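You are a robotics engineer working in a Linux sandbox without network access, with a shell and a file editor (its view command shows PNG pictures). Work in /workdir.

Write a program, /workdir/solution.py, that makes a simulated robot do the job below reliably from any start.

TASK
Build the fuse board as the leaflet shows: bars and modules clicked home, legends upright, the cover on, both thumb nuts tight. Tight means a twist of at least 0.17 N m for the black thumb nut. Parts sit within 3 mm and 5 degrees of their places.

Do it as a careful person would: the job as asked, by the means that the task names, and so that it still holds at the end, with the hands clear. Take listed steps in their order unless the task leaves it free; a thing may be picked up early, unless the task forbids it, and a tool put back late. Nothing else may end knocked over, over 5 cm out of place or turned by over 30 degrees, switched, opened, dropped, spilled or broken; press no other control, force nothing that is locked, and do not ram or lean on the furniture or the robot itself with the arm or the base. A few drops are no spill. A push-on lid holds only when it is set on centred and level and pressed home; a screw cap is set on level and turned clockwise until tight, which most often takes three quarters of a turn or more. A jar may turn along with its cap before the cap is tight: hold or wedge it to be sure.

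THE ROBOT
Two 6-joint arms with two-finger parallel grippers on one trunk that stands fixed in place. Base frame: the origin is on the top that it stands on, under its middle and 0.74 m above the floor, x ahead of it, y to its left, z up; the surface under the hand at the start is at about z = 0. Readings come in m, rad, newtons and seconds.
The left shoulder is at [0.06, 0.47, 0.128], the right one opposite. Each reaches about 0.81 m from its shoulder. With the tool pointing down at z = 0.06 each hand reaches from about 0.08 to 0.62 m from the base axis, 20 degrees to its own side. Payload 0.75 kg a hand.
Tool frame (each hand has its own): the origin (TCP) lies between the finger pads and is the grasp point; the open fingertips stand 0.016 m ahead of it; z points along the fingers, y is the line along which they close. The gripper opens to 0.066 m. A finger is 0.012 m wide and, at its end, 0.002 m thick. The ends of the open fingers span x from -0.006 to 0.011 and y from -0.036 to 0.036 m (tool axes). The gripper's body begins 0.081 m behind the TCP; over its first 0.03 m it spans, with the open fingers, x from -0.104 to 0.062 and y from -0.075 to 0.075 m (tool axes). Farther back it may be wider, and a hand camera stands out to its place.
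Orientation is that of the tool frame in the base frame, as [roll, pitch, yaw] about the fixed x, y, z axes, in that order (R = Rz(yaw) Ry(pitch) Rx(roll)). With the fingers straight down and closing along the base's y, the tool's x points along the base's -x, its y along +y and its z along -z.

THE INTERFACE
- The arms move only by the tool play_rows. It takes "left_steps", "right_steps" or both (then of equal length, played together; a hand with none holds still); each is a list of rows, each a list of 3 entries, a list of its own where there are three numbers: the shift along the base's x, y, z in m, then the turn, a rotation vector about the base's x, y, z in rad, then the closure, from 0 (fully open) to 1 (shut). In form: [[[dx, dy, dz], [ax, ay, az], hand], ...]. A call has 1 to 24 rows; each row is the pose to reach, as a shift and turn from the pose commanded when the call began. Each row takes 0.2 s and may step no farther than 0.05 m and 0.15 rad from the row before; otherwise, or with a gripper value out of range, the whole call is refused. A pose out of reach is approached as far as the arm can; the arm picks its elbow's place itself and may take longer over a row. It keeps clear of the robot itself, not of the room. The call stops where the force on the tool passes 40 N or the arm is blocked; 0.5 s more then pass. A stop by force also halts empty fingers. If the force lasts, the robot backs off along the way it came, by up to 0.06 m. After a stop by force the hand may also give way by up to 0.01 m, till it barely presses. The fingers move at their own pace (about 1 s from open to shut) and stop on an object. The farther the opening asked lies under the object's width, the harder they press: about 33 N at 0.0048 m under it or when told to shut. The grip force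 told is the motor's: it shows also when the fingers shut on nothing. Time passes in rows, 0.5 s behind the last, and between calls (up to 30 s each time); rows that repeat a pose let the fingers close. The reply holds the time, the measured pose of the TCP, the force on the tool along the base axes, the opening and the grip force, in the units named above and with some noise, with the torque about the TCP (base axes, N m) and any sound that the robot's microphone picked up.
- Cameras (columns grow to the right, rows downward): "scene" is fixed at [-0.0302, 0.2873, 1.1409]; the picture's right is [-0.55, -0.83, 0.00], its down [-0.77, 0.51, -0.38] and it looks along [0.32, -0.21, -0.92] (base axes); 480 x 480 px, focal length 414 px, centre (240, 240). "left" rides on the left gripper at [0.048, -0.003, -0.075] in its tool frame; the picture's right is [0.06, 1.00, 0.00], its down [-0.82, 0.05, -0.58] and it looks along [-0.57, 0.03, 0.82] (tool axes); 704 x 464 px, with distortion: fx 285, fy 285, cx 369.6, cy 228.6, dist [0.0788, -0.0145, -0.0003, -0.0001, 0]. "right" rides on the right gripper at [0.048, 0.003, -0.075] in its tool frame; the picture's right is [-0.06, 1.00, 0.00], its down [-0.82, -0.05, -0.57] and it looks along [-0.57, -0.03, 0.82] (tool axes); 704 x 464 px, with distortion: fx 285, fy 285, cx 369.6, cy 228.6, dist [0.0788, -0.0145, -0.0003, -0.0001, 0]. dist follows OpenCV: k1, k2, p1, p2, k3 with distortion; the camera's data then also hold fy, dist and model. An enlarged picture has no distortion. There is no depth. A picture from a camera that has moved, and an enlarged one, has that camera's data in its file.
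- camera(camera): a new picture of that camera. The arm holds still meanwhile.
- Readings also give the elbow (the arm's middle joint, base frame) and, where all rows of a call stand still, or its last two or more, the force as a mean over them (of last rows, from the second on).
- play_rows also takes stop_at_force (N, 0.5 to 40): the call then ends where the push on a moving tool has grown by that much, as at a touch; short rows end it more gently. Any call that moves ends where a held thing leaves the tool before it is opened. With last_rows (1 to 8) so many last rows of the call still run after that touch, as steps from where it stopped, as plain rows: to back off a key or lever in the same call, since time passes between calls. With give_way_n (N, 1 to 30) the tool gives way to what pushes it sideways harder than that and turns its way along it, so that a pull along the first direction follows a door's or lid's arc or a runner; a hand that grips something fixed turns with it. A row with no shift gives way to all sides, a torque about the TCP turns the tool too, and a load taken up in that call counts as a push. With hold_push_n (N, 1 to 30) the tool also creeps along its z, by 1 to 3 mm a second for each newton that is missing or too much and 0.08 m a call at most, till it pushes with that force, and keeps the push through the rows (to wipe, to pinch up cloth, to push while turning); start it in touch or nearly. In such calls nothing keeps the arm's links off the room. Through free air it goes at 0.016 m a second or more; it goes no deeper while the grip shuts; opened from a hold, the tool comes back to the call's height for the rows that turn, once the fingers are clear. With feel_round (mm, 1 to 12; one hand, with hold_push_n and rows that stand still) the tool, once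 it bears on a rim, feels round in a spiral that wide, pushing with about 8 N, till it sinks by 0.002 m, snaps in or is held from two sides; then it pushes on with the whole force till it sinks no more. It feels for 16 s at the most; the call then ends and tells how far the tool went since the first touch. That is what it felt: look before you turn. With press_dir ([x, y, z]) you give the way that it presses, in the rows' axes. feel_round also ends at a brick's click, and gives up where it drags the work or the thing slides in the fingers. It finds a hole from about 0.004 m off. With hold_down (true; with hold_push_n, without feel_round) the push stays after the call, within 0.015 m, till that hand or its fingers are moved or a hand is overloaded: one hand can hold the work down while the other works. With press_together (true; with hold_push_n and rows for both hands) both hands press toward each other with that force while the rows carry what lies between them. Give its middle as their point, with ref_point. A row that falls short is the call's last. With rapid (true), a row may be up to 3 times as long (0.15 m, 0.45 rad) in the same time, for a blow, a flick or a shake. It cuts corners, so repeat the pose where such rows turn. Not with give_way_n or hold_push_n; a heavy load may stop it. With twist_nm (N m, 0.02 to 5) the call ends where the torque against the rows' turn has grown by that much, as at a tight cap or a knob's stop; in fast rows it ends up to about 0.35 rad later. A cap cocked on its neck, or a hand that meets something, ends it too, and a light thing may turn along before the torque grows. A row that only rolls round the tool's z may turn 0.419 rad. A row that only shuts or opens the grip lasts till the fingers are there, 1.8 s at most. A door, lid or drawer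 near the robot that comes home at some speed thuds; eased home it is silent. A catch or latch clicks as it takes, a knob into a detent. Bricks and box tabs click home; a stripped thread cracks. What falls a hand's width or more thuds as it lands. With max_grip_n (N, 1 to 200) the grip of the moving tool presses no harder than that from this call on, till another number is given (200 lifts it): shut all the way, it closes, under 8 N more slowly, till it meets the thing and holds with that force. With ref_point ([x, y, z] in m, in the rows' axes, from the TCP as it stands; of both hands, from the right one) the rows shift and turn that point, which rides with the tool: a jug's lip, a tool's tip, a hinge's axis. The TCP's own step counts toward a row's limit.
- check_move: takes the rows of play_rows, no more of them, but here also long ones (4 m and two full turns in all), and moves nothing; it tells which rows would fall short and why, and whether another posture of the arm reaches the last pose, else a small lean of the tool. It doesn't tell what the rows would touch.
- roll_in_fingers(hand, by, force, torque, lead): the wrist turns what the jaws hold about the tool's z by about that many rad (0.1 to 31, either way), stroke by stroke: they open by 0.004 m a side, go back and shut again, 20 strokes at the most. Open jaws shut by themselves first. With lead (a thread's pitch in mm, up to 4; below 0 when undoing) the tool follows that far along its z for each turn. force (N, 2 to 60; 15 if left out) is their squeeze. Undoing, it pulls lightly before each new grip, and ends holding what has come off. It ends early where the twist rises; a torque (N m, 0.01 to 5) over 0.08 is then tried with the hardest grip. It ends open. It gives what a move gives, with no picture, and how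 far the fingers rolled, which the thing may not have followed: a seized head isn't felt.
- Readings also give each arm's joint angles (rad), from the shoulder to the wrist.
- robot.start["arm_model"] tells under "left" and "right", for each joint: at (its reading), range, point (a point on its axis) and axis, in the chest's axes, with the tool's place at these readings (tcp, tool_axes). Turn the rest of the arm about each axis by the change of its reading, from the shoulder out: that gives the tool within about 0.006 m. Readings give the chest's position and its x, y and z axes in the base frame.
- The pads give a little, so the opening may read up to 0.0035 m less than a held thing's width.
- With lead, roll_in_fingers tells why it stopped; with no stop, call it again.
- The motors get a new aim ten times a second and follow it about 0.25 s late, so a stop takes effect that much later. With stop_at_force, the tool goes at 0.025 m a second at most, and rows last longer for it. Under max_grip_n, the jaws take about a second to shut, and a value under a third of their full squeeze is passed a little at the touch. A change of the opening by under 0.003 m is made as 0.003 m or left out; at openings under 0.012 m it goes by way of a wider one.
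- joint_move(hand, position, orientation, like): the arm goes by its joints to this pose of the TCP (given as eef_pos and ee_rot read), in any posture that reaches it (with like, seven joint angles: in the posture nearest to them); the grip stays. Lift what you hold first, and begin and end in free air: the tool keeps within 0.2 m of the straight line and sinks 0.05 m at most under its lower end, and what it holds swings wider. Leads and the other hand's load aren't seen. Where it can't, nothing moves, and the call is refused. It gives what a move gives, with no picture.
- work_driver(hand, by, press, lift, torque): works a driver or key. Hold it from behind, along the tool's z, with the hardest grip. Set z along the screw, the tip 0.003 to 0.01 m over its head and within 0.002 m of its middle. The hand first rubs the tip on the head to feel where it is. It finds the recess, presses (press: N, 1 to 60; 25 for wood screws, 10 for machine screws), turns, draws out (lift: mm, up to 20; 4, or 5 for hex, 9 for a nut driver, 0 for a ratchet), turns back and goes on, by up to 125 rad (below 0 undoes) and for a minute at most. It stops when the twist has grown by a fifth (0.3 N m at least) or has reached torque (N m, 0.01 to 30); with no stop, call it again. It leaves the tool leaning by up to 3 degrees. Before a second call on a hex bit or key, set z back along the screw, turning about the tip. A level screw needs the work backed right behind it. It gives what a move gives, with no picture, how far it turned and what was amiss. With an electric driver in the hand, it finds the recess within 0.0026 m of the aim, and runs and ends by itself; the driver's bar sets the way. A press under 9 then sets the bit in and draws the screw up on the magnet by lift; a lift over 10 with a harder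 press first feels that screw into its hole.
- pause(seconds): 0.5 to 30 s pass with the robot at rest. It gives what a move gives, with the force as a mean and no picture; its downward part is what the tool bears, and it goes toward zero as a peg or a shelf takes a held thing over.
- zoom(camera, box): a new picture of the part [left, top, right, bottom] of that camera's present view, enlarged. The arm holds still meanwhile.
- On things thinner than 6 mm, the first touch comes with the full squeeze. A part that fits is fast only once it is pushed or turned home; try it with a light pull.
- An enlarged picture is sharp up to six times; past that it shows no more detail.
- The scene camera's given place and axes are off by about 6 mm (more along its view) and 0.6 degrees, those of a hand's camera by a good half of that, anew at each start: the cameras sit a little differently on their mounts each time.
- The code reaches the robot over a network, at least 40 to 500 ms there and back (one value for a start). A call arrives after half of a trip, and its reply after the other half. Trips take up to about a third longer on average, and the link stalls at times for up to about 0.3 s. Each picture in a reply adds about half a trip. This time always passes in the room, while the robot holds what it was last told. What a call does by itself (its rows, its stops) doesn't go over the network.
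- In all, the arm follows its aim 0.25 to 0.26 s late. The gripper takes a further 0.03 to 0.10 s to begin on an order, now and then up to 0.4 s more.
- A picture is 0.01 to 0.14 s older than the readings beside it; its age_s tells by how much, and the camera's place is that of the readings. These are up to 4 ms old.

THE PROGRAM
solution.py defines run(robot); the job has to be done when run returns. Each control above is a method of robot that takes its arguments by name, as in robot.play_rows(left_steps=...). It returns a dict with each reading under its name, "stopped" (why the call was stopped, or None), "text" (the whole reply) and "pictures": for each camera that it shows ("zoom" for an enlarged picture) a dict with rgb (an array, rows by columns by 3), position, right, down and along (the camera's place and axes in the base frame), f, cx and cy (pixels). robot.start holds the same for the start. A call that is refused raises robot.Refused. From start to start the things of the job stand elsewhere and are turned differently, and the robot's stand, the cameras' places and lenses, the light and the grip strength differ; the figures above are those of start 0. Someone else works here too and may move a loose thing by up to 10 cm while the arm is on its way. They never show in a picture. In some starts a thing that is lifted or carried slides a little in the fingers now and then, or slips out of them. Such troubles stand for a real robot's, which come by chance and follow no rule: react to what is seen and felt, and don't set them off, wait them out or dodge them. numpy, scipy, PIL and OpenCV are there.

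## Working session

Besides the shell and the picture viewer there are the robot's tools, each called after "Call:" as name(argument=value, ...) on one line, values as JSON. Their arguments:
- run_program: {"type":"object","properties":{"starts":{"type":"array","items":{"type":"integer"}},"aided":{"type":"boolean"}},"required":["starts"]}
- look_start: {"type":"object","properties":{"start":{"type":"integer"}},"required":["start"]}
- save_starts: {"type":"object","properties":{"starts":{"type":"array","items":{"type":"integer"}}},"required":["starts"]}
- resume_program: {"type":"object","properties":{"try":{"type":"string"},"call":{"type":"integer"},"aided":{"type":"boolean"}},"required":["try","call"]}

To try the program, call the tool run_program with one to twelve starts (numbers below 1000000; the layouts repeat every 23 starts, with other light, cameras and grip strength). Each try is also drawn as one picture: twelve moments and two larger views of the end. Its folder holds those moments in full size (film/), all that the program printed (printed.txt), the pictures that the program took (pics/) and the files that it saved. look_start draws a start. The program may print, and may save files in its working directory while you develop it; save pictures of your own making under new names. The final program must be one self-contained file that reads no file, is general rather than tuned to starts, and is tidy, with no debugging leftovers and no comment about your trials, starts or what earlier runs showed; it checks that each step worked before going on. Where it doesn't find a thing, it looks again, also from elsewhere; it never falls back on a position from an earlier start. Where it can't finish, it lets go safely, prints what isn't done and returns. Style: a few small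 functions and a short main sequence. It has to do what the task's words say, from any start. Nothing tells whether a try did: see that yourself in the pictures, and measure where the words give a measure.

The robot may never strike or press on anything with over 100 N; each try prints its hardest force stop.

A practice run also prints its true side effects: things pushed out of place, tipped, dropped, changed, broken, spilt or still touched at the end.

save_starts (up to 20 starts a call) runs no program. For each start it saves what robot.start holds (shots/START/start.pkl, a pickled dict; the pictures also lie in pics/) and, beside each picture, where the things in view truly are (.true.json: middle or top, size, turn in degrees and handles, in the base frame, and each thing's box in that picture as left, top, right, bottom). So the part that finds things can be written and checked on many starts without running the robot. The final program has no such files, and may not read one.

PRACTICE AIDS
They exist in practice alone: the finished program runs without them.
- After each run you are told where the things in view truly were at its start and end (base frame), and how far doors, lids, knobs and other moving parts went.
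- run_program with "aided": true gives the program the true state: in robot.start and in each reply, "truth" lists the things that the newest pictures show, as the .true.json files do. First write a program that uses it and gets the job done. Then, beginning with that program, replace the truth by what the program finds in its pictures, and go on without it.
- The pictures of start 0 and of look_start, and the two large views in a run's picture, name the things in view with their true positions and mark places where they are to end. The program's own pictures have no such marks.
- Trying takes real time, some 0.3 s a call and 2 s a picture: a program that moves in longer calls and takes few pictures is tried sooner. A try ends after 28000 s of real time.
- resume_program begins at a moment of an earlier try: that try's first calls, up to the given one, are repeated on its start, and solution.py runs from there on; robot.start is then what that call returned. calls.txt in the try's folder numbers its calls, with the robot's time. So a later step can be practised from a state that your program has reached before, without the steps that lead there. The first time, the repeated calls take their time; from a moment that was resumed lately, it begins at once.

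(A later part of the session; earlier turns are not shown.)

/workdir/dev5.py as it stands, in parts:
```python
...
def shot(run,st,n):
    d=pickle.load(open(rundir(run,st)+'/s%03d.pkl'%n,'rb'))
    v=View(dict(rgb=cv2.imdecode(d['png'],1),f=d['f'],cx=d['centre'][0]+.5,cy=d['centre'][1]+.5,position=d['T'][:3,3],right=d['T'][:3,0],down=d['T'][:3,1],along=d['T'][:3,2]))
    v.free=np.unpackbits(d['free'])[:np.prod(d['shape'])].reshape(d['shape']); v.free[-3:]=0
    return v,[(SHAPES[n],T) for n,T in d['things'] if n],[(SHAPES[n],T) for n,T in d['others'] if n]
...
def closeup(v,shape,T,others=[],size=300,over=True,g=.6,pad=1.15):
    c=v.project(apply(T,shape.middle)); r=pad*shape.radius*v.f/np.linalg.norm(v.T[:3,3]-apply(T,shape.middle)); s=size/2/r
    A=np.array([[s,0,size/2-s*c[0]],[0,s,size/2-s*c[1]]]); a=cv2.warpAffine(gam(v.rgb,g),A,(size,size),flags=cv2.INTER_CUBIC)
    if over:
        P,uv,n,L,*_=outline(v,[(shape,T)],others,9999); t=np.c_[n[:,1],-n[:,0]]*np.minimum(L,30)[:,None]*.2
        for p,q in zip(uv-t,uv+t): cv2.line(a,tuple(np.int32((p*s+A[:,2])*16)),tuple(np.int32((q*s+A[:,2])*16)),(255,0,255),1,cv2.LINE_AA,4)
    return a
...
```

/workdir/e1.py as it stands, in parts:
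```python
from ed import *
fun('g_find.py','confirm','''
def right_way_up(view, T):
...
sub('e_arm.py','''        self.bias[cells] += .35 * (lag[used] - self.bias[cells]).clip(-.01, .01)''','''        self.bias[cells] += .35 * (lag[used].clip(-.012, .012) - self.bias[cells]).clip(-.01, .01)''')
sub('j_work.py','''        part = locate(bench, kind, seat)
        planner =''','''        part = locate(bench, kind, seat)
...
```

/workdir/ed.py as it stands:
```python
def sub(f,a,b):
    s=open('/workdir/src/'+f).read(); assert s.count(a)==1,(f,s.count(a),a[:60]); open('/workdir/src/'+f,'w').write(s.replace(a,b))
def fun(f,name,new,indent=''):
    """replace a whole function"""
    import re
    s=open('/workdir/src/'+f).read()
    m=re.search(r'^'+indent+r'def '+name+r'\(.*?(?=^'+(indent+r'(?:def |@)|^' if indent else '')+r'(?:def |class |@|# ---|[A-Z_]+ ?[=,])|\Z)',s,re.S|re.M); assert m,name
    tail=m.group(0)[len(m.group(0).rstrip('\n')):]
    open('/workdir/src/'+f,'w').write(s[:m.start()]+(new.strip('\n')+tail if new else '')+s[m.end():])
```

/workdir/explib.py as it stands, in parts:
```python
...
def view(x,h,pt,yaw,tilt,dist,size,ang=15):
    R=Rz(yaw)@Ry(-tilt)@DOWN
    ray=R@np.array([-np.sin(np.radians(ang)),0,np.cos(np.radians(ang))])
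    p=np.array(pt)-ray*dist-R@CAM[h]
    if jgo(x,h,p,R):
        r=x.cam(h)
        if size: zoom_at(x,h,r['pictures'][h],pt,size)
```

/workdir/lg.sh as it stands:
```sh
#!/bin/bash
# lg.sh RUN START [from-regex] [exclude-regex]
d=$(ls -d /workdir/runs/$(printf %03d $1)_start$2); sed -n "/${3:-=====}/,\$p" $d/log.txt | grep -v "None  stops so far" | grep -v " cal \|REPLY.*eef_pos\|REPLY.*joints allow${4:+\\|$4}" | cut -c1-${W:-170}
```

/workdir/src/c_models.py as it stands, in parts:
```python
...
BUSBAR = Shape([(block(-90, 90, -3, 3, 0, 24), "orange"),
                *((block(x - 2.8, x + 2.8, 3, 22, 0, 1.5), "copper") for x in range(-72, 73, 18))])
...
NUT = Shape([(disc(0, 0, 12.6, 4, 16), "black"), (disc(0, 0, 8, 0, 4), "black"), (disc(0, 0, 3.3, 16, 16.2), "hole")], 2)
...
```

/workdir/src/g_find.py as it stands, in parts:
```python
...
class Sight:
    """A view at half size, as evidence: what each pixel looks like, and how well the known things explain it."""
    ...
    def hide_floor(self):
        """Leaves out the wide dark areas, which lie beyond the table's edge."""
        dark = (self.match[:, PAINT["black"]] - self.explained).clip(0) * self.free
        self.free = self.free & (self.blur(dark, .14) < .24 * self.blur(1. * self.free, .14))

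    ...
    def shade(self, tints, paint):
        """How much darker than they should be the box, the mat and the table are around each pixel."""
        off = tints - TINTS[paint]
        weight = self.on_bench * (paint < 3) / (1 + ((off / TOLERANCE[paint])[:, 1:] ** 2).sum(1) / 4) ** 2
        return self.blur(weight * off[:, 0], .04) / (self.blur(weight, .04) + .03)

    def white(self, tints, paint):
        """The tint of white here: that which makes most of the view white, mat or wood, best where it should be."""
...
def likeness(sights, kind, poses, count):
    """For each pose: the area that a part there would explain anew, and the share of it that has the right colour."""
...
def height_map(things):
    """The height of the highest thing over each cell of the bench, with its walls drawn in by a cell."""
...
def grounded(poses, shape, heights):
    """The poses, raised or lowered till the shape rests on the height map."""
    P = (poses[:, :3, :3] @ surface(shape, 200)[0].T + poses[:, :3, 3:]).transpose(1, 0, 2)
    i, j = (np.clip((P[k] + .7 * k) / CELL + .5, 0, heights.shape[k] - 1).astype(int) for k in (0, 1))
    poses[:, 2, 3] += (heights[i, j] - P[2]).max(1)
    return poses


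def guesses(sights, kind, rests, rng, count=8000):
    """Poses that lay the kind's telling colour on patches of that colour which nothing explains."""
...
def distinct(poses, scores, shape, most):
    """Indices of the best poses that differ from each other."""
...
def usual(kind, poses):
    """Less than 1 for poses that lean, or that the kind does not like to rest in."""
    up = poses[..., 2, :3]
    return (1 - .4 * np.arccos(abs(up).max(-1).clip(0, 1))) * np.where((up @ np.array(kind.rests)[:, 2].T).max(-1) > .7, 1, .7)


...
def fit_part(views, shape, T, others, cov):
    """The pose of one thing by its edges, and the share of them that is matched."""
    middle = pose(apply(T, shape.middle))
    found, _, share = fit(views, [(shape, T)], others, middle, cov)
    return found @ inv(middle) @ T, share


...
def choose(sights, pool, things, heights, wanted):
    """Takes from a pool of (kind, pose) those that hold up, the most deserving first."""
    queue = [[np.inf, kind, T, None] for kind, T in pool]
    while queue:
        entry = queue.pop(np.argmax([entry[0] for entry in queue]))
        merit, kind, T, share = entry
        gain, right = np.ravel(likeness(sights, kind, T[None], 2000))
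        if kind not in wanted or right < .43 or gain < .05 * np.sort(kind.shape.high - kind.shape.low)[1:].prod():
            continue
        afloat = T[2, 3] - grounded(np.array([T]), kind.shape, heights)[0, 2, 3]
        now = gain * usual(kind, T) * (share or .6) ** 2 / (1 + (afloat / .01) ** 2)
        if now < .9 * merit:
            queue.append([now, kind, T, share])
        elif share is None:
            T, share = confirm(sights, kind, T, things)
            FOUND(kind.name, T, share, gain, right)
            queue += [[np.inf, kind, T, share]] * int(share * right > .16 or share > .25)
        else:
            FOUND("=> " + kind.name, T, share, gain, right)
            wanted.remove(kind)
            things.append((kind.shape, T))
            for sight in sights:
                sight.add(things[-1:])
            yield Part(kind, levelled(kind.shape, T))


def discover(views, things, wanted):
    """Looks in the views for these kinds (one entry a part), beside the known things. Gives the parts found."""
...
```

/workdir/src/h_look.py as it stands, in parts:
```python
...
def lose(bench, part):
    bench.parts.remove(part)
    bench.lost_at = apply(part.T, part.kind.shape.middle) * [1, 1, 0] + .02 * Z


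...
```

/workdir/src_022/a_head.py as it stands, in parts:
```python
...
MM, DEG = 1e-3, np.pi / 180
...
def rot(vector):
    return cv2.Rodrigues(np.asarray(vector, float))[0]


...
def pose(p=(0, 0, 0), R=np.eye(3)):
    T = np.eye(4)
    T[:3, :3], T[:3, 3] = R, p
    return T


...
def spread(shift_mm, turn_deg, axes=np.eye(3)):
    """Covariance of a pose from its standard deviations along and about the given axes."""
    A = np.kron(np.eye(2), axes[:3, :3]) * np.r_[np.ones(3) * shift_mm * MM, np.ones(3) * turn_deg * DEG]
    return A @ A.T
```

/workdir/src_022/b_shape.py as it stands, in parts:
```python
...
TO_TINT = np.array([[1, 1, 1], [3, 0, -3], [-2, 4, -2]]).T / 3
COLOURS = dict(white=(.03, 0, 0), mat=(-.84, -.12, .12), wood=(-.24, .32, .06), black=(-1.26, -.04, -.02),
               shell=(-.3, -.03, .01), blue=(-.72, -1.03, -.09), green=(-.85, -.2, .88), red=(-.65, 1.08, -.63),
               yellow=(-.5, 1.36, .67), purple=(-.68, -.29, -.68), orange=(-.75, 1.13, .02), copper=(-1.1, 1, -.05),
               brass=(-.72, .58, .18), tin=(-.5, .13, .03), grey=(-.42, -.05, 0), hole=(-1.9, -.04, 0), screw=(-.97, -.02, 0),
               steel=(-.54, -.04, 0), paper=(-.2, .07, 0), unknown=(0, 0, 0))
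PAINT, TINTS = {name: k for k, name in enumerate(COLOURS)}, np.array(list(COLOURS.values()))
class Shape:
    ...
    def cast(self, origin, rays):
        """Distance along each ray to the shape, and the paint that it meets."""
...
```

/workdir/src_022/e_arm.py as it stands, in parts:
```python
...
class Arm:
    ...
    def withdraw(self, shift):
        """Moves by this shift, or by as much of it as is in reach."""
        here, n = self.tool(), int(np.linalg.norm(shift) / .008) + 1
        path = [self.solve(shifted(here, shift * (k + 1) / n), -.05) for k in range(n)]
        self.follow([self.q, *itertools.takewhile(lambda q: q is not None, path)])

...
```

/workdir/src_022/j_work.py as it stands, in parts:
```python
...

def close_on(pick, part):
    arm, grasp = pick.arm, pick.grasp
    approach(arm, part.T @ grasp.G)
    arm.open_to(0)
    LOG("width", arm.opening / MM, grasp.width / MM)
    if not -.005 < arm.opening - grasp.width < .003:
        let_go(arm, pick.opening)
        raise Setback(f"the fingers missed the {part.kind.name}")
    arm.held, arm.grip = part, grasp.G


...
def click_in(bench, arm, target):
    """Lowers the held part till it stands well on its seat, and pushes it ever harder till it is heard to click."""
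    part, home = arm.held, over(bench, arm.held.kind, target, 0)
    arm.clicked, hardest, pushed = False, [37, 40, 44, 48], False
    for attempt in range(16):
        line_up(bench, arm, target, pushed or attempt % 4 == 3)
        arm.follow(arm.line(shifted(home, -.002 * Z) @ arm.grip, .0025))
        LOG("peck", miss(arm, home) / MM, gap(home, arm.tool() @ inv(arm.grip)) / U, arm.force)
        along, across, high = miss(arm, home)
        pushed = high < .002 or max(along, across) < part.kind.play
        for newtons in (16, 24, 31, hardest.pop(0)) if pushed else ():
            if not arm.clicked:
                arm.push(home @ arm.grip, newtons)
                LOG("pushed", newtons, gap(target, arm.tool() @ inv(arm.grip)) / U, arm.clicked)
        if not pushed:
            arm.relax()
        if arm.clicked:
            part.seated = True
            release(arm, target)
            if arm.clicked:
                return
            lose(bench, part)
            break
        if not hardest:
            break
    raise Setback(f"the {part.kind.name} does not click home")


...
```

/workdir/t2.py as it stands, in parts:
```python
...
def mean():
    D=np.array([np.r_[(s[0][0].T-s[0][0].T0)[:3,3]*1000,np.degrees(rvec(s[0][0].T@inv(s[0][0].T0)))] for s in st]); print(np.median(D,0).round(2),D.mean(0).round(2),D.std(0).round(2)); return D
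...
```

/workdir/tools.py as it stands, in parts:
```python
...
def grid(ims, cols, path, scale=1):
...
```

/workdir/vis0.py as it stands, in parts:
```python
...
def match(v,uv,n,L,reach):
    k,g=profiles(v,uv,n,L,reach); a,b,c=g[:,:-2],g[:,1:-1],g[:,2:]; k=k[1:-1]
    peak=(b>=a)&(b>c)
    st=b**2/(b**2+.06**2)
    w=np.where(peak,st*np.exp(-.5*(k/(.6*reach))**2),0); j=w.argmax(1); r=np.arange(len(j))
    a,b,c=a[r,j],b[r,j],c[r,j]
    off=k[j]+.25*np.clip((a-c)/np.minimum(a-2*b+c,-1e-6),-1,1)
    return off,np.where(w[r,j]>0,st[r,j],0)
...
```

View /workdir/v/a.png

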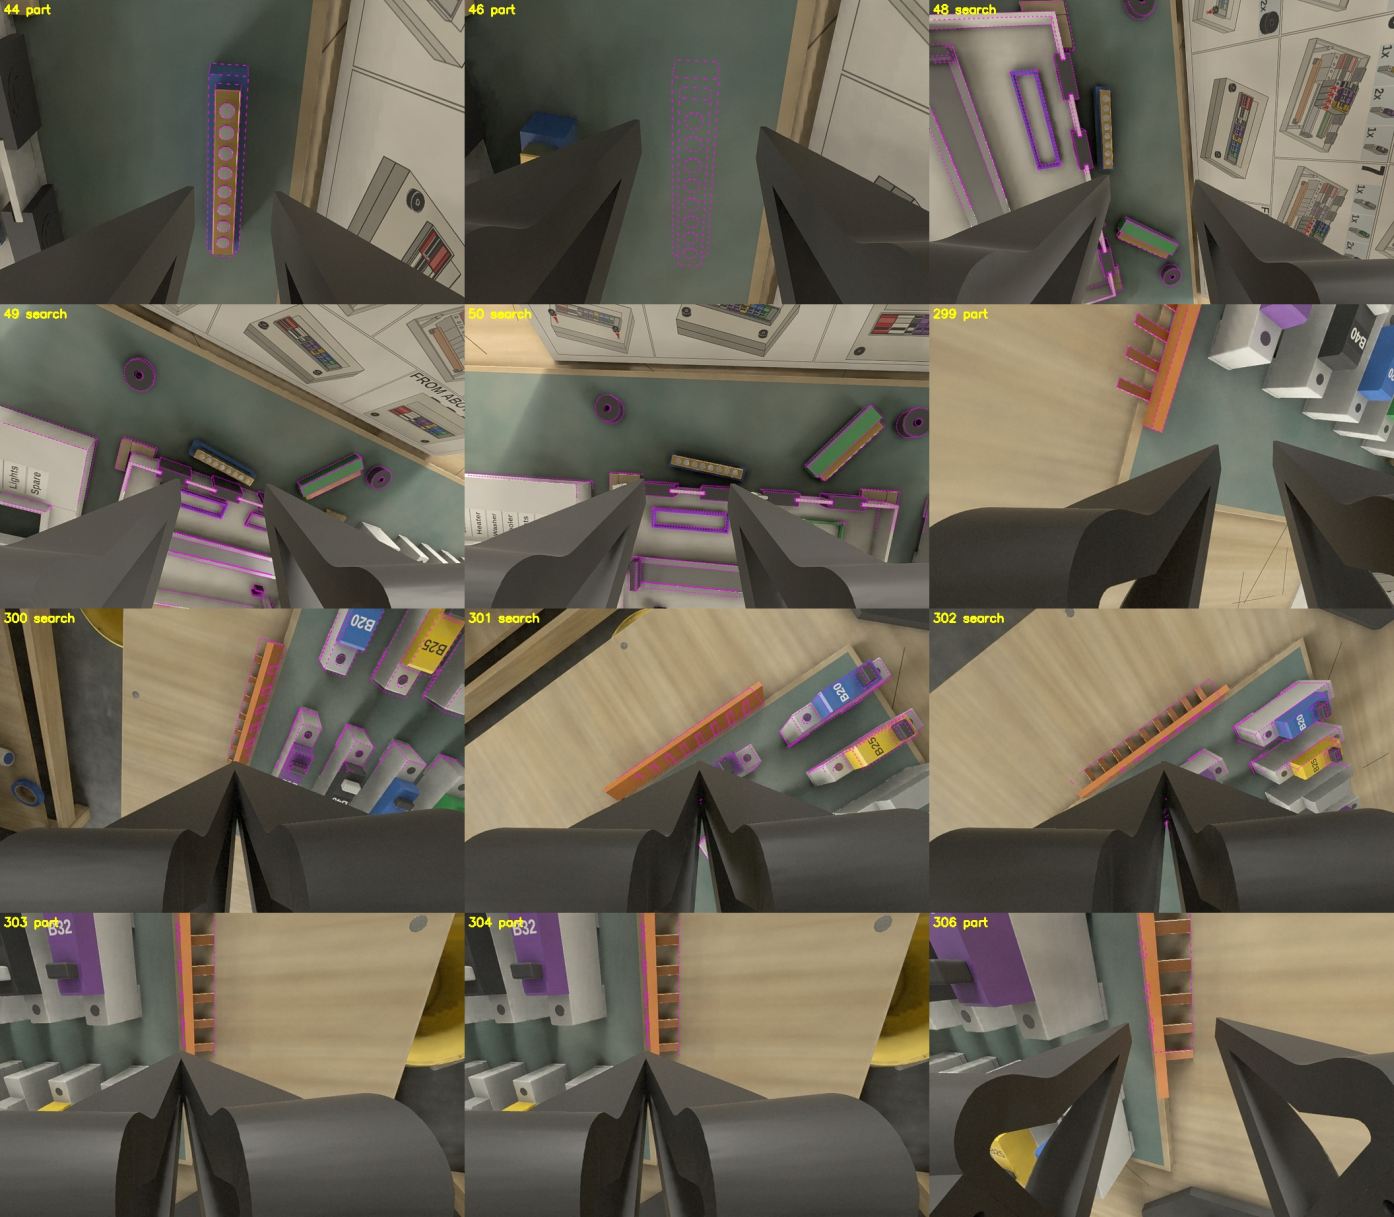

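```bash
cd /workdir && cat t71.py; cat > t76.py <<'E'
from dev5 import *
import dev5
def FOUND(name,T,share,gain,right): print('  ',name,T[:3,3]/MM,round(np.arctan2(T[1,0],T[0,0])/DEG),T[2,:3],round(share,2),round(gain*1e6),round(right,2))
dev5.FOUND=FOUND
def case(run,st,ns,name):
    S=[shot(run,st,n) for n in ns]; views=[s[0] for s in S]; things=S[0][1]+S[0][2]
    k=KN[name]
    return views,things,k
if __name__=='__main__':
    views,things,k=case(22,32,(48,49,50),'blue neutral bar')
    sights=[Sight(v,things) for v in views]
    for s in sights: s.hide_floor()
    T=pose([.426,.08,.009],rot(Z*-98*DEG)); T,share=fit_part(views,k.shape,T,things,spread(4,4)); print(T[:3,3],share)
    print(likeness(sights,k,T[None],2000),[likeness([s],k,T[None],2000) for s in sights])
    out=[]
    for s in sights:
        far,paint,_=cast(s.view.T[:3,3],s.rays,[(k.shape,T)]); m=s.free&(far<s.far)
        sh=s.size[::-1]
        image=cv2.resize(s.view.image[:2*s.size[1]],s.size,interpolation=cv2.INTER_AREA); t=np.log(image.reshape(-1,3)-6)@TO_TINT; w=s.white(t.astype(np.float32),s.paint); t=t-w; shade=s.shade(t,s.paint)
        for p in np.unique(paint[m]): c=m&(paint==p); print(list(COLOURS)[p],c.sum(),np.median(t[c],0),TINTS[p],'shade',np.median(shade[c]).round(2),'match',s.match[c,p].mean().round(2),'expl',s.explained[c].mean().round(2),np.median(image.reshape(-1,3)[c],0)-14)
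        out.append(closeup(s.view,k.shape,T,things,over=False))
    grid(out,3,'v/a.png')
    discover(views,things,[k])
E
OMP_NUM_THREADS=1 python t76.py
```

```text
from dev5 import *
import dev5,resource
def survey_views(run,st):
    out=[]
    for f in sorted(glob.glob(rundir(run,st)+'/s0[0-2]?.pkl')):
        if pickle.load(open(f,'rb'))['tag']=='search': out.append(shot(run,st,int(f[-7:-4])))
        if len(out)==12: break
    return [o[0] for o in out],out[0][1][0][1]
def FOUND(name,T,share,gain,right):
    k=KN.get(name.replace('=> ',''))
    if k.name in sys.argv[2:]: print(name,(apply(T,k.shape.middle)/MM).round(),T[2,:3].round(1),'%.2f %.0f %.2f'%(share,gain*1e6,right))
dev5.FOUND=FOUND
if __name__=='__main__':
    run,st=map(int,sys.argv[1].split(':')); views,box=survey_views(run,st); b=bench_of([],box)
    print('MB',resource.getrusage(0).ru_maxrss/1e3)
    c0=dev5.candidates
    def cand(sights,kind,*a):
        r=c0(sights,kind,*a)
        if kind.name in sys.argv[2:]:
            g,ri=likeness(sights,kind,np.array(r),2000); print(kind.name,' '.join('(%.0f %.0f %.0f|%.1f %.0f %.2f)'%(*apply(T,kind.shape.middle)/MM,T[2,2],x*1e6,y) for T,x,y in zip(r,g,ri)))
        return r
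    dev5.candidates=cand
    search(b,views); print('MB',resource.getrusage(0).ru_maxrss/1e3)
[0.42 0.09 0.01] 0.4035792432209506
(array([0.]), array([0.37])) [(array([0.]), array([0.36])), (array([0.]), array([0.51])), (array([0.]), array([0.16]))]
blue 302 [-1.61 -0.56 -0.1 ] [-0.72 -1.03 -0.09] shade -0.71 match 0.5 expl 0.05 [13.65 17.56 22.83]
brass 366 [-0.67  0.48  0.13] [-0.72  0.58  0.18] shade -0.5 match 0.75 expl 0.01 [85.12 65.4  34.08]
tin 132 [-0.36  0.05  0.01] [-0.5   0.13  0.03] shade -0.53 match 0.65 expl 0.08 [93.57 84.14 70.07]
blue 287 [-1.49 -0.74 -0.07] [-0.72 -1.03 -0.09] shade -0.51 match 0.69 expl 0.0 [16.6  23.39 32.06]
brass 303 [-0.74  0.48  0.13] [-0.72  0.58  0.18] shade -0.73 match 0.77 expl 0.03 [87.02 66.68 34.37]
tin 94 [-0.35  0.06  0.01] [-0.5   0.13  0.03] shade -0.84 match 0.67 expl 0.07 [102.56  92.77  76.35]
blue 236 [-1.63 -0.29 -0.06] [-0.72 -1.03 -0.09] shade -0.57 match 0.18 expl 0.02 [17.59 18.69 19.14]
brass 289 [-0.79  0.51  0.14] [-0.72  0.58  0.18] shade -0.72 match 0.82 expl 0.01 [80.28 61.93 34.61]
tin 115 [-0.5   0.05  0.  ] [-0.5   0.13  0.03] shade -0.81 match 0.67 expl 0.1 [86.96 78.98 64.87]
```

View /workdir/v/a.png

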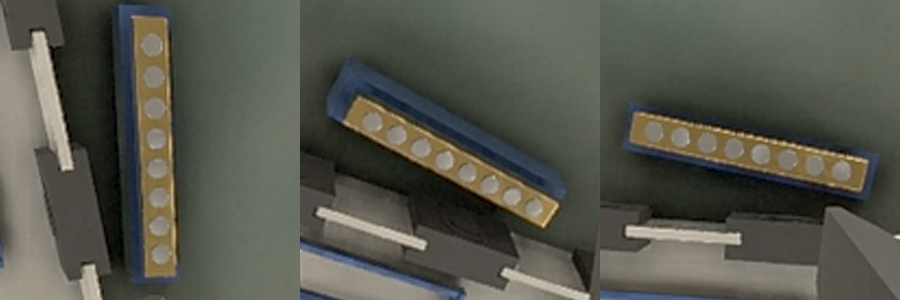

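```bash
cd /workdir && export OMP_NUM_THREADS=1 && python - <<'E'
from ed import *
sub('g_find.py','''right < .43 or gain''','''right < .25 or gain''')
sub('g_find.py','''            queue += [[np.inf, kind, T, share]] * int(share * right > .16 or share > .25)
        else:
''','''            queue.append([np.inf, kind, T, share])
        elif share > .35 or right > .43 and (share * right > .16 or share > .25):
''')
E
cat > t77.py <<'E'
from t76 import *
for ns in ((48,49,50),range(51,63),range(63,75)):
    views,things,k=case(22,32,ns,'blue neutral bar'); print(ns); discover(views,things,[k])
views,things,k=case(22,32,(300,301,302),'busbar'); things=[t for t in things if t[0] is not BUSBAR]; print('busbar'); discover(views,things,[k])
sights=[Sight(v,things) for v in views]
out=[]
for tilt in (-20,-10,0,10,20,30):
    T=pose([.374,-.415,.006],rot(Z*178*DEG)@rot(X*-tilt*DEG)); T,share=fit_part(views,k.shape,T,things,spread(8,8)); print(tilt,T[:3,3]/MM,T[2,:3],share,np.ravel(likeness(sights,k,T[None],2000))*[1e6,1],(T[2,3]-grounded(np.array([T]),k.shape,height_map(things))[0,2,3])/MM)
    if tilt==20: out=[closeup(v,k.shape,T,things,size=450,pad=.9) for v in views]
grid(out,3,'v/a.png')
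E
python t77.py
```

```text
(48, 49, 50)
   blue neutral bar [423.59  85.36  10.  ] 82 [ 0.01 -0.02  1.  ] 0.41 192 0.38
   => blue neutral bar [423.59  85.36  10.  ] 82 [ 0.01 -0.02  1.  ] 0.41 205 0.38
range(51, 63)
range(63, 75)
   blue neutral bar [422.95  85.34   9.71] 82 [ 0. -0.  1.] 0.41 114 0.25
   => blue neutral bar [422.95  85.34   9.71] 82 [ 0. -0.  1.] 0.41 134 0.27
busbar
   busbar [ 393.63 -404.38   -1.86] 0 [-0.01  1.   -0.04] 0.26 1267 0.73
   busbar [ 365.94 -404.92    4.58] 0 [-0.01  0.95 -0.3 ] 0.2 1270 0.72
   busbar [ 372.72 -408.43    7.39] 0 [-0.01  0.13  0.99] 0.21 1183 0.77
   busbar [ 369.68 -408.26    7.98] -179 [ 0.01 -0.14  0.99] 0.3 1154 0.77
   busbar [ 449.27 -400.41    7.53] -177 [-0.16 -0.98  0.1 ] 0.36 1000 0.76
   busbar [ 444.44 -413.05   -0.81] 5 [0.23 0.22 0.95] 0.3 984 0.87
   busbar [ 369.62 -408.25    7.93] -179 [ 0.01 -0.14  0.99] 0.3 906 0.7
   busbar [ 336.48 -405.16    4.42] 0 [-0.01  0.96 -0.29] 0.18 649 0.62
   busbar [ 460.83 -397.77   16.62] -176 [-0.21 -0.98  0.03] 0.27 547 0.78
   busbar [ 483.72 -410.91    4.34] 3 [0.13 0.23 0.96] 0.33 534 0.87
   busbar [ 437.81 -330.68   30.42] -114 [-0.05 -1.   -0.07] 0.11 526 0.96
   busbar [ 436.63 -320.73   71.9 ] -127 [ 0.03 -1.   -0.01] 0.16 299 0.95
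   => busbar [ 369.68 -408.26    7.98] -179 [ 0.01 -0.14  0.99] 0.3 1221 0.76
-20 [ 369.66 -411.93    2.89] [0.02 0.3  0.95] 0.17963728098952558 [672.85   0.64] 0.17395113407524687
-10 [ 369.53 -408.26    7.94] [ 0.01 -0.14  0.99] 0.2938383267597247 [1220.9     0.76] 5.362338348956915
0 [ 369.57 -408.25    7.92] [ 0.01 -0.14  0.99] 0.29832993426169846 [1220.21    0.76] 5.334894634207676
10 [ 369.26 -408.06    7.92] [ 0.01 -0.39  0.92] 0.4061958984036397 [1984.62    0.86] 0.8104872877600817
20 [ 369.26 -408.06    7.91] [ 0.01 -0.39  0.92] 0.40553997905865813 [1985.27    0.86] 0.7981700483658104
30 [ 369.24 -408.06    7.9 ] [ 0.01 -0.39  0.92] 0.4048490198330123 [1981.49    0.86] 0.7873156419528643
```

View /workdir/v/a.png

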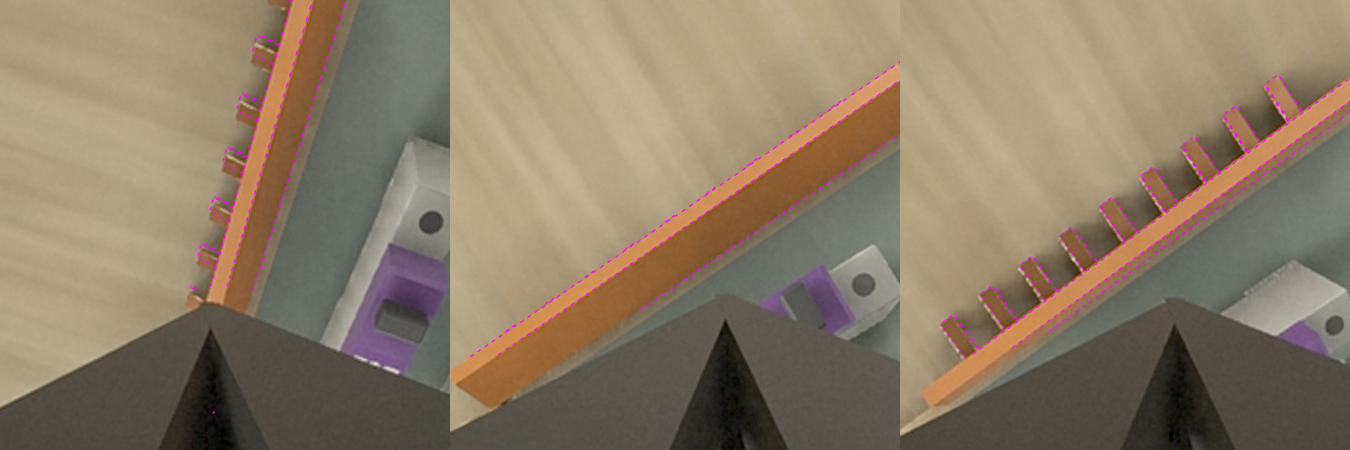

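```bash
cd /workdir && W=140 ./lg.sh 22 32 "===== 7" "above\|force\|width\|at grasp" | sed -n 1,62p; echo; W=140 ./lg.sh 22 58 "===== 7" "above\|force\|width\|at grasp" | sed -n 1,75p | grep -v " part \| load "
```

```text
 1583 c571 ===== 7 red main switch 2641
 1583 c571 pick thumb nut right 10.0 [-3.9 0.00 9.3] [0.17 -0.00 -0.98] 0.04
 1588 c572 #331 part thumb nut 0.62 0.88 [-1.2 -0.53 -0.21 0.33 -0.92 -0.89]
 1592 c574 #332 part thumb nut 0.61 0.76 [0.02 1.0 0.95 0.61 -0.79 0.64]
 1599 c578 set down [456.0 -180.0 9.0] 10.0
 1602 c579 #333 load thumb nut 0.64 [0.49 -0.12 0.25 0.13 -0.50 0.04]
 1606 c581 down [0.60 0.59 -0.66 0.20 -0.25 -0.36]
 1610 c584 pick red main switch left 30.0 [0.00 0.00 60.0] [0.50 0.00 -0.87] 0.06
 1619 c586 #334 part red main switch 0.51 0.46 [-0.25 -0.47 -0.83 0.38 -0.13 -0.06]
 1619 c586 #335 part red main switch 0.52 0.46 [-0.25 -0.47 -0.83 0.38 -0.13 -0.06]
 1624 c588 #336 part red main switch 0.49 0.47 [0.86 -0.08 0.44 0.33 -0.18 0.11]
 1624 c588 #337 part red main switch 0.49 0.47 [0.86 -0.08 0.44 0.33 -0.18 0.11]
 1636 c593 #338 load red main switch 0.44 [3.0 -0.42 -0.15 0.25 0.62 -0.20]
 1636 c593 #339 load red main switch 0.44 [3.0 -0.42 -0.14 0.25 0.62 -0.20]
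 1640 c594 #340 load red main switch 0.43 [0.08 0.45 0.50 -0.51 0.28 -0.06]
 1640 c594 #341 load red main switch 0.42 [0.08 0.45 0.51 -0.52 0.29 -0.07]
 1643 c596 peck [1.6 1.2 2.7] [1.1 -1.4 2.7 -0.66 -0.13 0.34] [-1.1 1.8 10.4]
 1647 c599 peck [1.4 0.73 2.9] [0.68 -1.3 2.9 -0.46 -0.07 -0.18] [-1.6 2.8 8.2]
 1651 c602 peck [1.6 0.59 2.7] [0.52 -1.4 2.7 -0.03 -0.15 -0.25] [0.40 2.2 7.5]
 1653 c604 #342 load red main switch 0.40 [-0.09 0.32 -0.04 -0.32 -0.13 -0.06]
 1653 c604 #343 load red main switch 0.40 [-0.09 0.19 0.23 -0.20 -0.01 -0.05]
 1657 c606 peck [1.3 1.5 3.0] [1.4 -0.92 3.0 -0.38 -0.18 0.50] [-2.3 2.0 8.2]
 1662 c609 peck [2.0 0.52 2.9] [0.49 -1.9 2.9 -0.61 0.09 0.09] [-1.8 2.1 11.9]
 1665 c612 peck [2.5 1.6 2.6] [-1.5 -2.3 2.6 -0.12 0.44 0.31] [-2.0 2.2 10.8]
 1668 c615 peck [2.2 2.5 4.4] [2.1 -1.5 4.4 -0.74 0.22 0.99] [-0.50 1.5 9.7]
 1671 c617 #344 load red main switch 0.41 [0.87 -0.81 -0.07 0.73 1.1 -0.18]
 1671 c617 #345 load red main switch 0.40 [0.86 -0.75 -0.20 0.71 1.0 -0.18]
 1675 c619 peck [1.9 0.78 3.5] [0.72 -1.7 3.5 -0.41 -0.01 0.22] [-2.1 2.8 10.0]
 1679 c622 peck [1.7 0.89 3.9] [0.87 -1.6 3.9 -0.33 -0.12 -0.06] [-2.1 4.5 10.5]
 1683 c625 peck [1.7 0.53 3.4] [0.48 -1.6 3.4 -0.37 -0.13 -0.18] [-3.1 3.7 9.3]
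 1687 c628 peck [1.7 0.82 3.7] [0.71 -1.5 3.7 -0.45 -0.04 0.37] [-1.7 3.1 10.3]
 1689 c630 #346 load red main switch 0.38 [0.03 0.36 -0.61 -0.28 -0.23 -0.03]
 1689 c630 #347 load red main switch 0.38 [0.03 0.35 -0.61 -0.26 -0.23 -0.02]
 1693 c632 peck [2.6 0.48 4.1] [0.46 -2.5 4.1 -0.63 -0.20 -0.07] [-0.90 3.2 11.3]
 1697 c635 peck [1.7 0.95 4.0] [0.91 -1.6 4.0 -0.59 -0.05 0.14] [-2.1 2.8 10.7]
 1701 c638 peck [1.3 1.0 3.8] [0.96 -1.1 3.8 -0.25 -0.10 0.28] [-2.4 3.3 10.9]
 1705 c641 peck [1.9 0.98 4.0] [0.95 -1.8 4.0 -0.22 -0.21 0.11] [-2.2 4.6 10.6]
 1707 c643 #348 load red main switch 0.38 [-0.25 -0.57 0.85 0.49 -0.18 -0.09]
 1707 c643 #349 load red main switch 0.38 [-0.25 -0.59 0.90 0.49 -0.16 -0.09]
 1711 c645 peck [2.8 0.08 4.3] [0.01 -2.7 4.3 -0.58 -0.01 0.25] [-1.2 3.6 11.7]
 1712 c646 SETBACK the red main switch does not click home
 1716 c648 set down [456.0 104.0 9.0] 31.5
 1719 c649 #350 load red main switch 0.47 [-0.56 0.18 -0.01 -0.05 -0.84 0.08]
 1725 c651 down [6.7 -2.7 22.1 -2.5 -0.52 2.6]
 1730 c655 pick red main switch left 0.00 [0.00 0.00 57.5] [0.00 0.00 -1.0] 0.06
 1733 c656 #351 part red main switch 0.16 0.36 [-0.12 -3.3 1.4 2.5 -5.1 8.4]
 1733 c656 #352 part red main switch 0.17 0.33 [-31.5 -4.1 19.9 -0.16 23.3 2.6]
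 1733 c656 SETBACK the red main switch is not where it was
 1745 c661 => red main switch [457.8 103.5 24.1] [0.00 -0.37 0.93] 0.57 917.9 0.55
 1745 c661 #355 search
 1745 c661 pick red main switch left 8.0 [0.00 0.00 55.0] [0.00 0.50 -0.87] 0.05
 1750 c662 #356 part red main switch 0.57 0.51 [0.43 -0.06 0.19 0.01 -0.37 0.01]
 1750 c662 #357 part red main switch 0.58 0.52 [0.43 -0.05 0.20 0.02 -0.36 0.01]
 1754 c664 #358 part red main switch 0.58 0.49 [0.27 -0.07 0.16 0.06 -0.08 -0.02]
 1754 c664 #359 part red main switch 0.58 0.49 [0.27 -0.06 0.16 0.06 -0.08 -0.02]
 1763 c668 #360 load red main switch 0.50 [-0.22 -0.45 -1.2 0.40 0.18 0.36]
 1766 c669 #361 load red main switch 0.48 [-0.07 0.29 0.11 -0.30 0.01 -0.16]
 1770 c671 peck [0.86 0.35 3.3] [-0.28 -0.72 3.3 -0.22 -0.40 -0.20] [-3.1 2.1 9.8]
 1774 c673 pushed 16 [-0.35 0.00 0.61 0.32 -0.32 -0.63] False
 1776 c674 REPLY play_rows None snap 
 1777 c675 pushed 24 [-0.10 -0.28 -0.43 0.30 -0.34 -0.55] True
 1782 c678 ===== 8 white trip switch 3118

  587 c231 ===== 7 red main switch 1094
  587 c231 pick thumb nut right 10.0 [-3.4 -2.0 9.3] [0.15 0.09 -0.98] 0.04
  601 c237 set down [452.0 -140.0 9.0] 10.0
  607 c240 down [-0.02 0.35 -0.50 0.42 0.10 -0.11]
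  610 c243 pick red main switch left 32.8 [0.00 0.00 57.5] [-0.87 0.00 -0.50] 0.06
  631 c251 set down [472.0 -12.0 9.0] 60.0
  644 c255 down [-0.37 -1.1 1.7 -0.41 0.14 -0.04]
  648 c258 pick red main switch left 30.0 [0.00 28.0 35.0] [0.00 -0.50 -0.87] 0.05
  688 c272 peck [1.1 0.13 3.7] [-0.06 -0.97 3.7 -0.51 0.16 -0.17] [0.30 -0.80 9.5]
  691 c274 pushed 16 [1.0 0.11 -1.1 -0.55 0.46 0.37] False
  695 c276 pushed 24 [1.0 0.47 -1.1 -0.34 0.56 0.43] False
  699 c279 pushed 31 [1.4 0.09 -1.0 -0.46 0.38 0.50] False
  703 c282 pushed 37 [1.4 0.08 -1.0 -0.40 0.38 0.60] False
  707 c285 peck [1.0 1.4 3.8] [-1.2 -0.80 3.8 0.00 0.07 0.31] [0.40 -0.40 9.1]
  711 c288 peck [0.30 1.8 4.8] [-1.7 -0.18 4.8 -0.53 0.14 -0.20] [-2.2 2.5 8.1]
  716 c292 peck [0.39 0.24 4.7] [-0.19 -0.27 4.7 -0.86 0.09 -0.16] [2.3 -0.80 10.0]
  719 c294 pushed 16 [1.8 0.56 -0.34 -0.66 0.12 0.35] False
  722 c296 pushed 24 [1.8 0.55 -0.34 -0.61 0.12 0.45] False
  727 c299 pushed 31 [1.6 0.70 -0.23 -0.57 0.17 0.43] False
  731 c302 pushed 40 [1.9 0.43 -0.69 -0.55 0.17 0.48] False
  735 c305 peck [0.96 0.39 5.6] [-0.34 -0.88 5.6 -0.70 -0.49 0.11] [6.9 -5.7 -0.80]
  738 c307 pushed 16 [-0.67 0.73 4.0 -0.39 -0.22 0.08] False
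  741 c309 pushed 24 [0.31 0.09 3.2 -0.63 -0.36 0.08] False
  745 c311 pushed 31 [1.5 0.43 -0.54 -0.73 -0.50 0.10] False
  748 c313 pushed 44 [1.5 0.43 -0.54 -0.73 -0.50 0.10] False
  752 c316 peck [1.3 1.1 4.8] [-0.98 -1.2 4.8 -0.59 -0.11 -0.26] [5.3 -4.9 3.0]
  755 c319 peck [0.20 0.75 4.6] [-0.70 -0.09 4.6 -0.56 0.26 -0.15] [2.6 -1.8 11.1]
  758 c321 pushed 16 [1.1 0.73 -0.25 -0.72 0.39 0.27] False
  762 c323 pushed 24 [1.1 0.78 -0.54 -0.71 0.38 0.28] False
  765 c325 pushed 31 [1.1 0.78 -0.54 -0.71 0.38 0.28] False
  769 c328 pushed 48 [1.3 1.2 -0.69 -0.63 0.31 0.25] False
  769 c328 SETBACK the red main switch does not click home
  773 c330 set down [144.0 132.0 0.00] 24.8
  779 c333 down [0.58 1.7 -0.57 -0.19 0.03 0.24]
  784 c337 pick red main switch left 0.00 [0.00 0.00 57.5] [0.00 0.00 -1.0] 0.06
  806 c347 peck [1.3 0.31 3.6] [-0.25 -1.2 3.6 -0.33 -0.07 0.15] [-2.6 2.2 13.7]
  809 c350 peck [2.1 0.23 3.3] [0.18 -2.0 3.3 -0.50 -0.40 -0.26] [-1.3 0.60 14.0]
  812 c353 peck [1.1 0.07 3.3] [0.05 -1.0 3.3 -0.53 -0.09 0.08] [-1.9 0.60 12.7]
  816 c355 pushed 16 [0.08 -0.27 2.2 -0.43 -0.21 0.13] False
  818 c356 REPLY play_rows None snap 
  819 c357 pushed 24 [0.08 -0.27 0.07 -0.30 -0.11 0.13] True
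  823 c360 ===== 8 white trip switch 1763
  823 c360 pick white trip switch right 30.0 [7.0 0.00 57.5] [-0.87 0.00 -0.50] 0.05
  846 c368 set down [472.0 -12.0 9.0] 60.0
  863 c373 down [1.9 -0.99 -0.99 0.36 0.46 -0.78]
  867 c376 pick white trip switch right 20.0 [7.0 0.00 57.5] [-0.34 0.00 -0.94] 0.06
```

```bash
cd /workdir && cat > t78.py <<'E'
import glob,re,collections,numpy as np
R=collections.defaultdict(list)
for f in sorted(glob.glob('runs/02[1-9]_*/log.txt')):
    cur=None
    for l in open(f):
        w=l.split(None,2)
        if len(w)<3: continue
        t=w[2]
        m=re.match(r'pick (.*) (left|right) (\S+) \[(.*?)\]',t)
        if m: name=m.group(1); p=np.array(m.group(4).split(),float); cur=[name,p,0,0,0]
        m=re.match(r'hand over \[.*?\] \[(.*?)\]',t)
        if m: cur[1]=np.array(m.group(1).split(),float)
        if cur is None: continue
        if t.startswith('peck'): cur[2]+=1
        if t.startswith('pushed') and t.strip().endswith(('True','False')):
            cur[3]+=1; cur[4]=int(t.split()[1])
            if t.strip().endswith('True'): R[('bar' if 'bar' in cur[0] else 'big' if 'switch' in cur[0] else 'mod',int(np.abs(cur[1][:2]).max()))].append((cur[2],cur[3]))
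        if 'does not click' in t: R[('bar' if 'bar' in cur[0] else 'big' if 'switch' in cur[0] else 'mod',int(np.abs(cur[1][:2]).max()))].append((cur[2],99))
for k in sorted(R):
    a=np.array(R[k]); print(k,len(a),'pecks',np.sort(a[:,0])[-6:],round(a[:,0].mean(),1),'pushes',dict(sorted(collections.Counter(a[:,1].tolist()).items())))
E
python t78.py
```

```text
('bar', 0) 12 pecks [4 4 4 4 4 5] 3.0 pushes {1: 3, 2: 1, 3: 1, 7: 1, 99: 6}
('bar', 12) 26 pecks [1 1 1 1 4 5] 1.3 pushes {1: 8, 2: 16, 99: 2}
('bar', 28) 8 pecks [1 1 3 4 4 4] 2.4 pushes {1: 4, 11: 1, 99: 3}
('big', 0) 24 pecks [ 4  4 12 16 16 16] 4.2 pushes {1: 3, 2: 15, 3: 3, 99: 3}
('big', 7) 14 pecks [1 1 1 2 6 7] 1.9 pushes {1: 1, 2: 13}
('big', 28) 1 pecks [7] 7.0 pushes {99: 1}
('mod', 0) 9 pecks [2 2 2 2 2 8] 2.3 pushes {1: 2, 2: 2, 3: 4, 99: 1}
('mod', 3) 151 pecks [16 16 16 16 16 16] 3.2 pushes {1: 51, 2: 46, 3: 26, 4: 4, 5: 3, 6: 2, 7: 2, 8: 2, 9: 1, 10: 2, 11: 1, 12: 1, 99: 10}
```

```bash
cd /workdir && export OMP_NUM_THREADS=1 && python - <<'E'
from ed import *
sub('j_work.py','''max(along, across) < part.kind.play
''','''max(along, across) < part.kind.play * (1 + attempt / 12)
''')
sub('j_work.py','''    close_on(pick, part)
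    arm.withdraw(.03 * Z)
''','''    try:
        close_on(pick, part)
    except Setback:
        lose(bench, part)
        raise
    arm.withdraw(.03 * Z)
''')
fun('g_find.py','candidates','''
def jostled(poses, shape, size, rng):
    """The poses, each moved a little at random: most along the shape's length and about it, and seldom out of level."""
    R, half = poses[:, :3, :3], (shape.high - shape.low) / 2
    scales = np.sqrt([half * shape.radius / 36, shape.radius / np.sqrt(shape.radius ** 2 - half ** 2) / 30])
    shifts, turns = np.einsum("nij,knj->kni", R, rng.normal(0, size, (2, len(R), 3)) * scales[:, None])
    turns[(rng.random(len(R)) < .7) | (shape.radius > .1), :2] = 0
    new = poses.copy()
    new[:, :3, :3] = Rotation.from_rotvec(turns).as_matrix() @ R
    new[:, :3, 3] += shifts + (R - new[:, :3, :3]) @ shape.middle
    return new


def candidates(sights, kind, rests, heights, rng):
    """Likely poses of a kind, by colour alone: many guesses, the best of them bettered step by step."""
    shape, poses = kind.shape, guesses(sights, kind, rests, rng)
    poses = np.vstack([grounded(some, shape, heights) for some in np.split(poses, 8)])
    scores = np.concatenate([likeness(sights, kind, some, 200)[0] for some in np.split(poses, 8)])
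    for most, size in ((120, 1), (90, .8), (60, .6), (40, .4), (30, .3), (24, .2)):
        kept = poses[distinct(poses, scores, shape, most)]
        if not len(kept):
            return []
        poses = grounded(np.vstack([kept, jostled(np.repeat(kept, 1200 // most - 1, axis=0), shape, size, rng)]), shape, heights)
        scores = likeness(sights, kind, poses, 300)[0] * usual(kind, poses)
    return list(poses[distinct(poses, scores, shape, 8 + 4 * len(kind.seats))])
''')
E
cat > t79.py <<'E'
from t76 import *
dev5.FOUND=lambda n,*a: FOUND(n,*a) if n[0]=='=' else None
views,things,k=case(22,32,(300,301,302),'busbar'); things=[t for t in things if t[0] is not BUSBAR]
far=(NUT,pose([5,5,5]))
for j in range(8): discover(views,things+[far]*j,[k])
E
python t79.py; cat t47.py
```

```text
   => busbar [ 369.61 -408.24    7.91] -179 [ 0.01 -0.14  0.99] 0.3 1219 0.76
   => busbar [ 369.27 -408.06    7.93] -180 [ 0.01 -0.39  0.92] 0.41 1982 0.86
   => busbar [ 369.63 -408.25    7.94] -179 [ 0.01 -0.14  0.99] 0.3 1220 0.76
   => busbar [ 369.3  -408.06    7.95] -180 [ 0.01 -0.39  0.92] 0.41 1981 0.86
   => busbar [ 369.28 -408.05    7.92] -180 [ 0.01 -0.39  0.92] 0.41 1983 0.86
   => busbar [ 423.4  -407.54    7.46] -179 [ 0.01 -0.39  0.92] 0.42 1781 0.87
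   => busbar [ 387.29 -407.89    7.77] -180 [ 0.01 -0.39  0.92] 0.41 1969 0.87
   => busbar [ 369.28 -408.05    7.93] -180 [ 0.01 -0.39  0.92] 0.41 1982 0.86
# detector on stored surveys
from dev5 import *
import dev5
def survey_views(run,st):
    out=[]
    for f in sorted(glob.glob(rundir(run,st)+'/s0[0-2]?.pkl')):
        if pickle.load(open(f,'rb'))['tag']=='search': out.append(shot(run,st,int(f[-7:-4])))
        if len(out)==12: break
    return [o[0] for o in out],out[0][1][0][1]
for a in sys.argv[1:]:
    run,st=map(int,a.split(':')); t0=time.time()
    views,box=survey_views(run,st); b=bench_of([],box)
    Q=[]; dev5.FOUND=lambda name,T,share,gain,right: name.startswith('=>') and Q.append(('%.2f %s %.2f %.2f'%(share*right,name[3:9],share,right)))
    found=search(b,views)
    missing=[k.name for k in KINDS for _ in range(len(k.seats)-sum(p.kind is k for p in b.parts))]
    old=[(n,T) for n,T in pickle.load(open(rundir(run,st)+'/state.pkl','rb'))['parts']]
    new=[(p.kind.name,str((p.T[:3,3]*1000).round())+str(p.T[2,:3].round(1))) for p in found if not any(n==p.kind.name and np.linalg.norm(apply(T,p.kind.shape.middle)-apply(p.T,p.kind.shape.middle))<.008 for n,T in old)]
    print(a,len(views),'missing',missing,'new',new,sorted(Q)[:2],'%.0fs'%(time.time()-t0),flush=True)
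```

```bash
cd /workdir && export OMP_NUM_THREADS=1; (python t47.py 21:30 21:31 21:35 21:36 21:37 21:38 21:39 21:40 21:41 > /tmp/a.txt 2>&1 &) ; python t47.py 22:32 22:33 22:43 22:44 22:49 22:51 22:57 22:58 > /tmp/b.txt 2>&1; sleep 45; cat /tmp/a.txt /tmp/b.txt | cut -c1-330
```

```text
21:30 12 missing [] new [] ['0.18 grey b 0.21 0.86', '0.20 blue b 0.33 0.61'] 19s
21:31 12 missing [] new [('grommet', '[476. 196.  11.][-0.  0.  1.]')] ['0.26 thumb  0.37 0.71', '0.30 gromme 0.37 0.83'] 16s
21:35 12 missing [] new [] ['0.16 gromme 0.39 0.40', '0.27 blue b 0.46 0.58'] 16s
21:36 12 missing [] new [] ['0.19 grey b 0.22 0.86', '0.22 busbar 0.29 0.74'] 17s
21:37 12 missing [] new [] ['0.21 grey b 0.23 0.91', '0.24 busbar 0.30 0.80'] 19s
21:38 12 missing [] new [] ['0.20 green  0.34 0.59', '0.23 purple 0.35 0.64'] 17s
21:39 12 missing [] new [('grommet', '[488. 325.  11.][ 0. -0.  1.]')] ['0.26 thumb  0.35 0.74', '0.27 red ma 0.34 0.78'] 18s
21:40 12 missing [] new [] ['0.24 gromme 0.31 0.77', '0.28 thumb  0.40 0.70'] 21s
21:41 12 missing [] new [] ['0.18 busbar 0.29 0.63', '0.29 gromme 0.45 0.64'] 18s
22:32 12 missing [] new [] ['0.21 gromme 0.33 0.63', '0.23 green  0.34 0.68'] 15s
22:33 12 missing [] new [] ['0.21 green  0.35 0.61', '0.22 grey b 0.23 0.95'] 16s
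22:43 12 missing [] new [] ['0.23 gromme 0.44 0.54', '0.25 grey b 0.28 0.89'] 15s
22:44 12 missing [] new [] ['0.19 green  0.32 0.60', '0.26 purple 0.36 0.71'] 16s
22:49 12 missing [] new [] ['0.28 purple 0.39 0.72', '0.29 green  0.36 0.80'] 18s
22:51 12 missing [] new [] ['0.24 gromme 0.28 0.87', '0.29 red ma 0.36 0.82'] 16s
22:57 12 missing [] new [] ['0.27 grey b 0.30 0.90', '0.33 blue b 0.44 0.75'] 15s
22:58 12 missing [] new [] ['0.30 busbar 0.41 0.74', '0.30 gromme 0.53 0.58'] 19s
```

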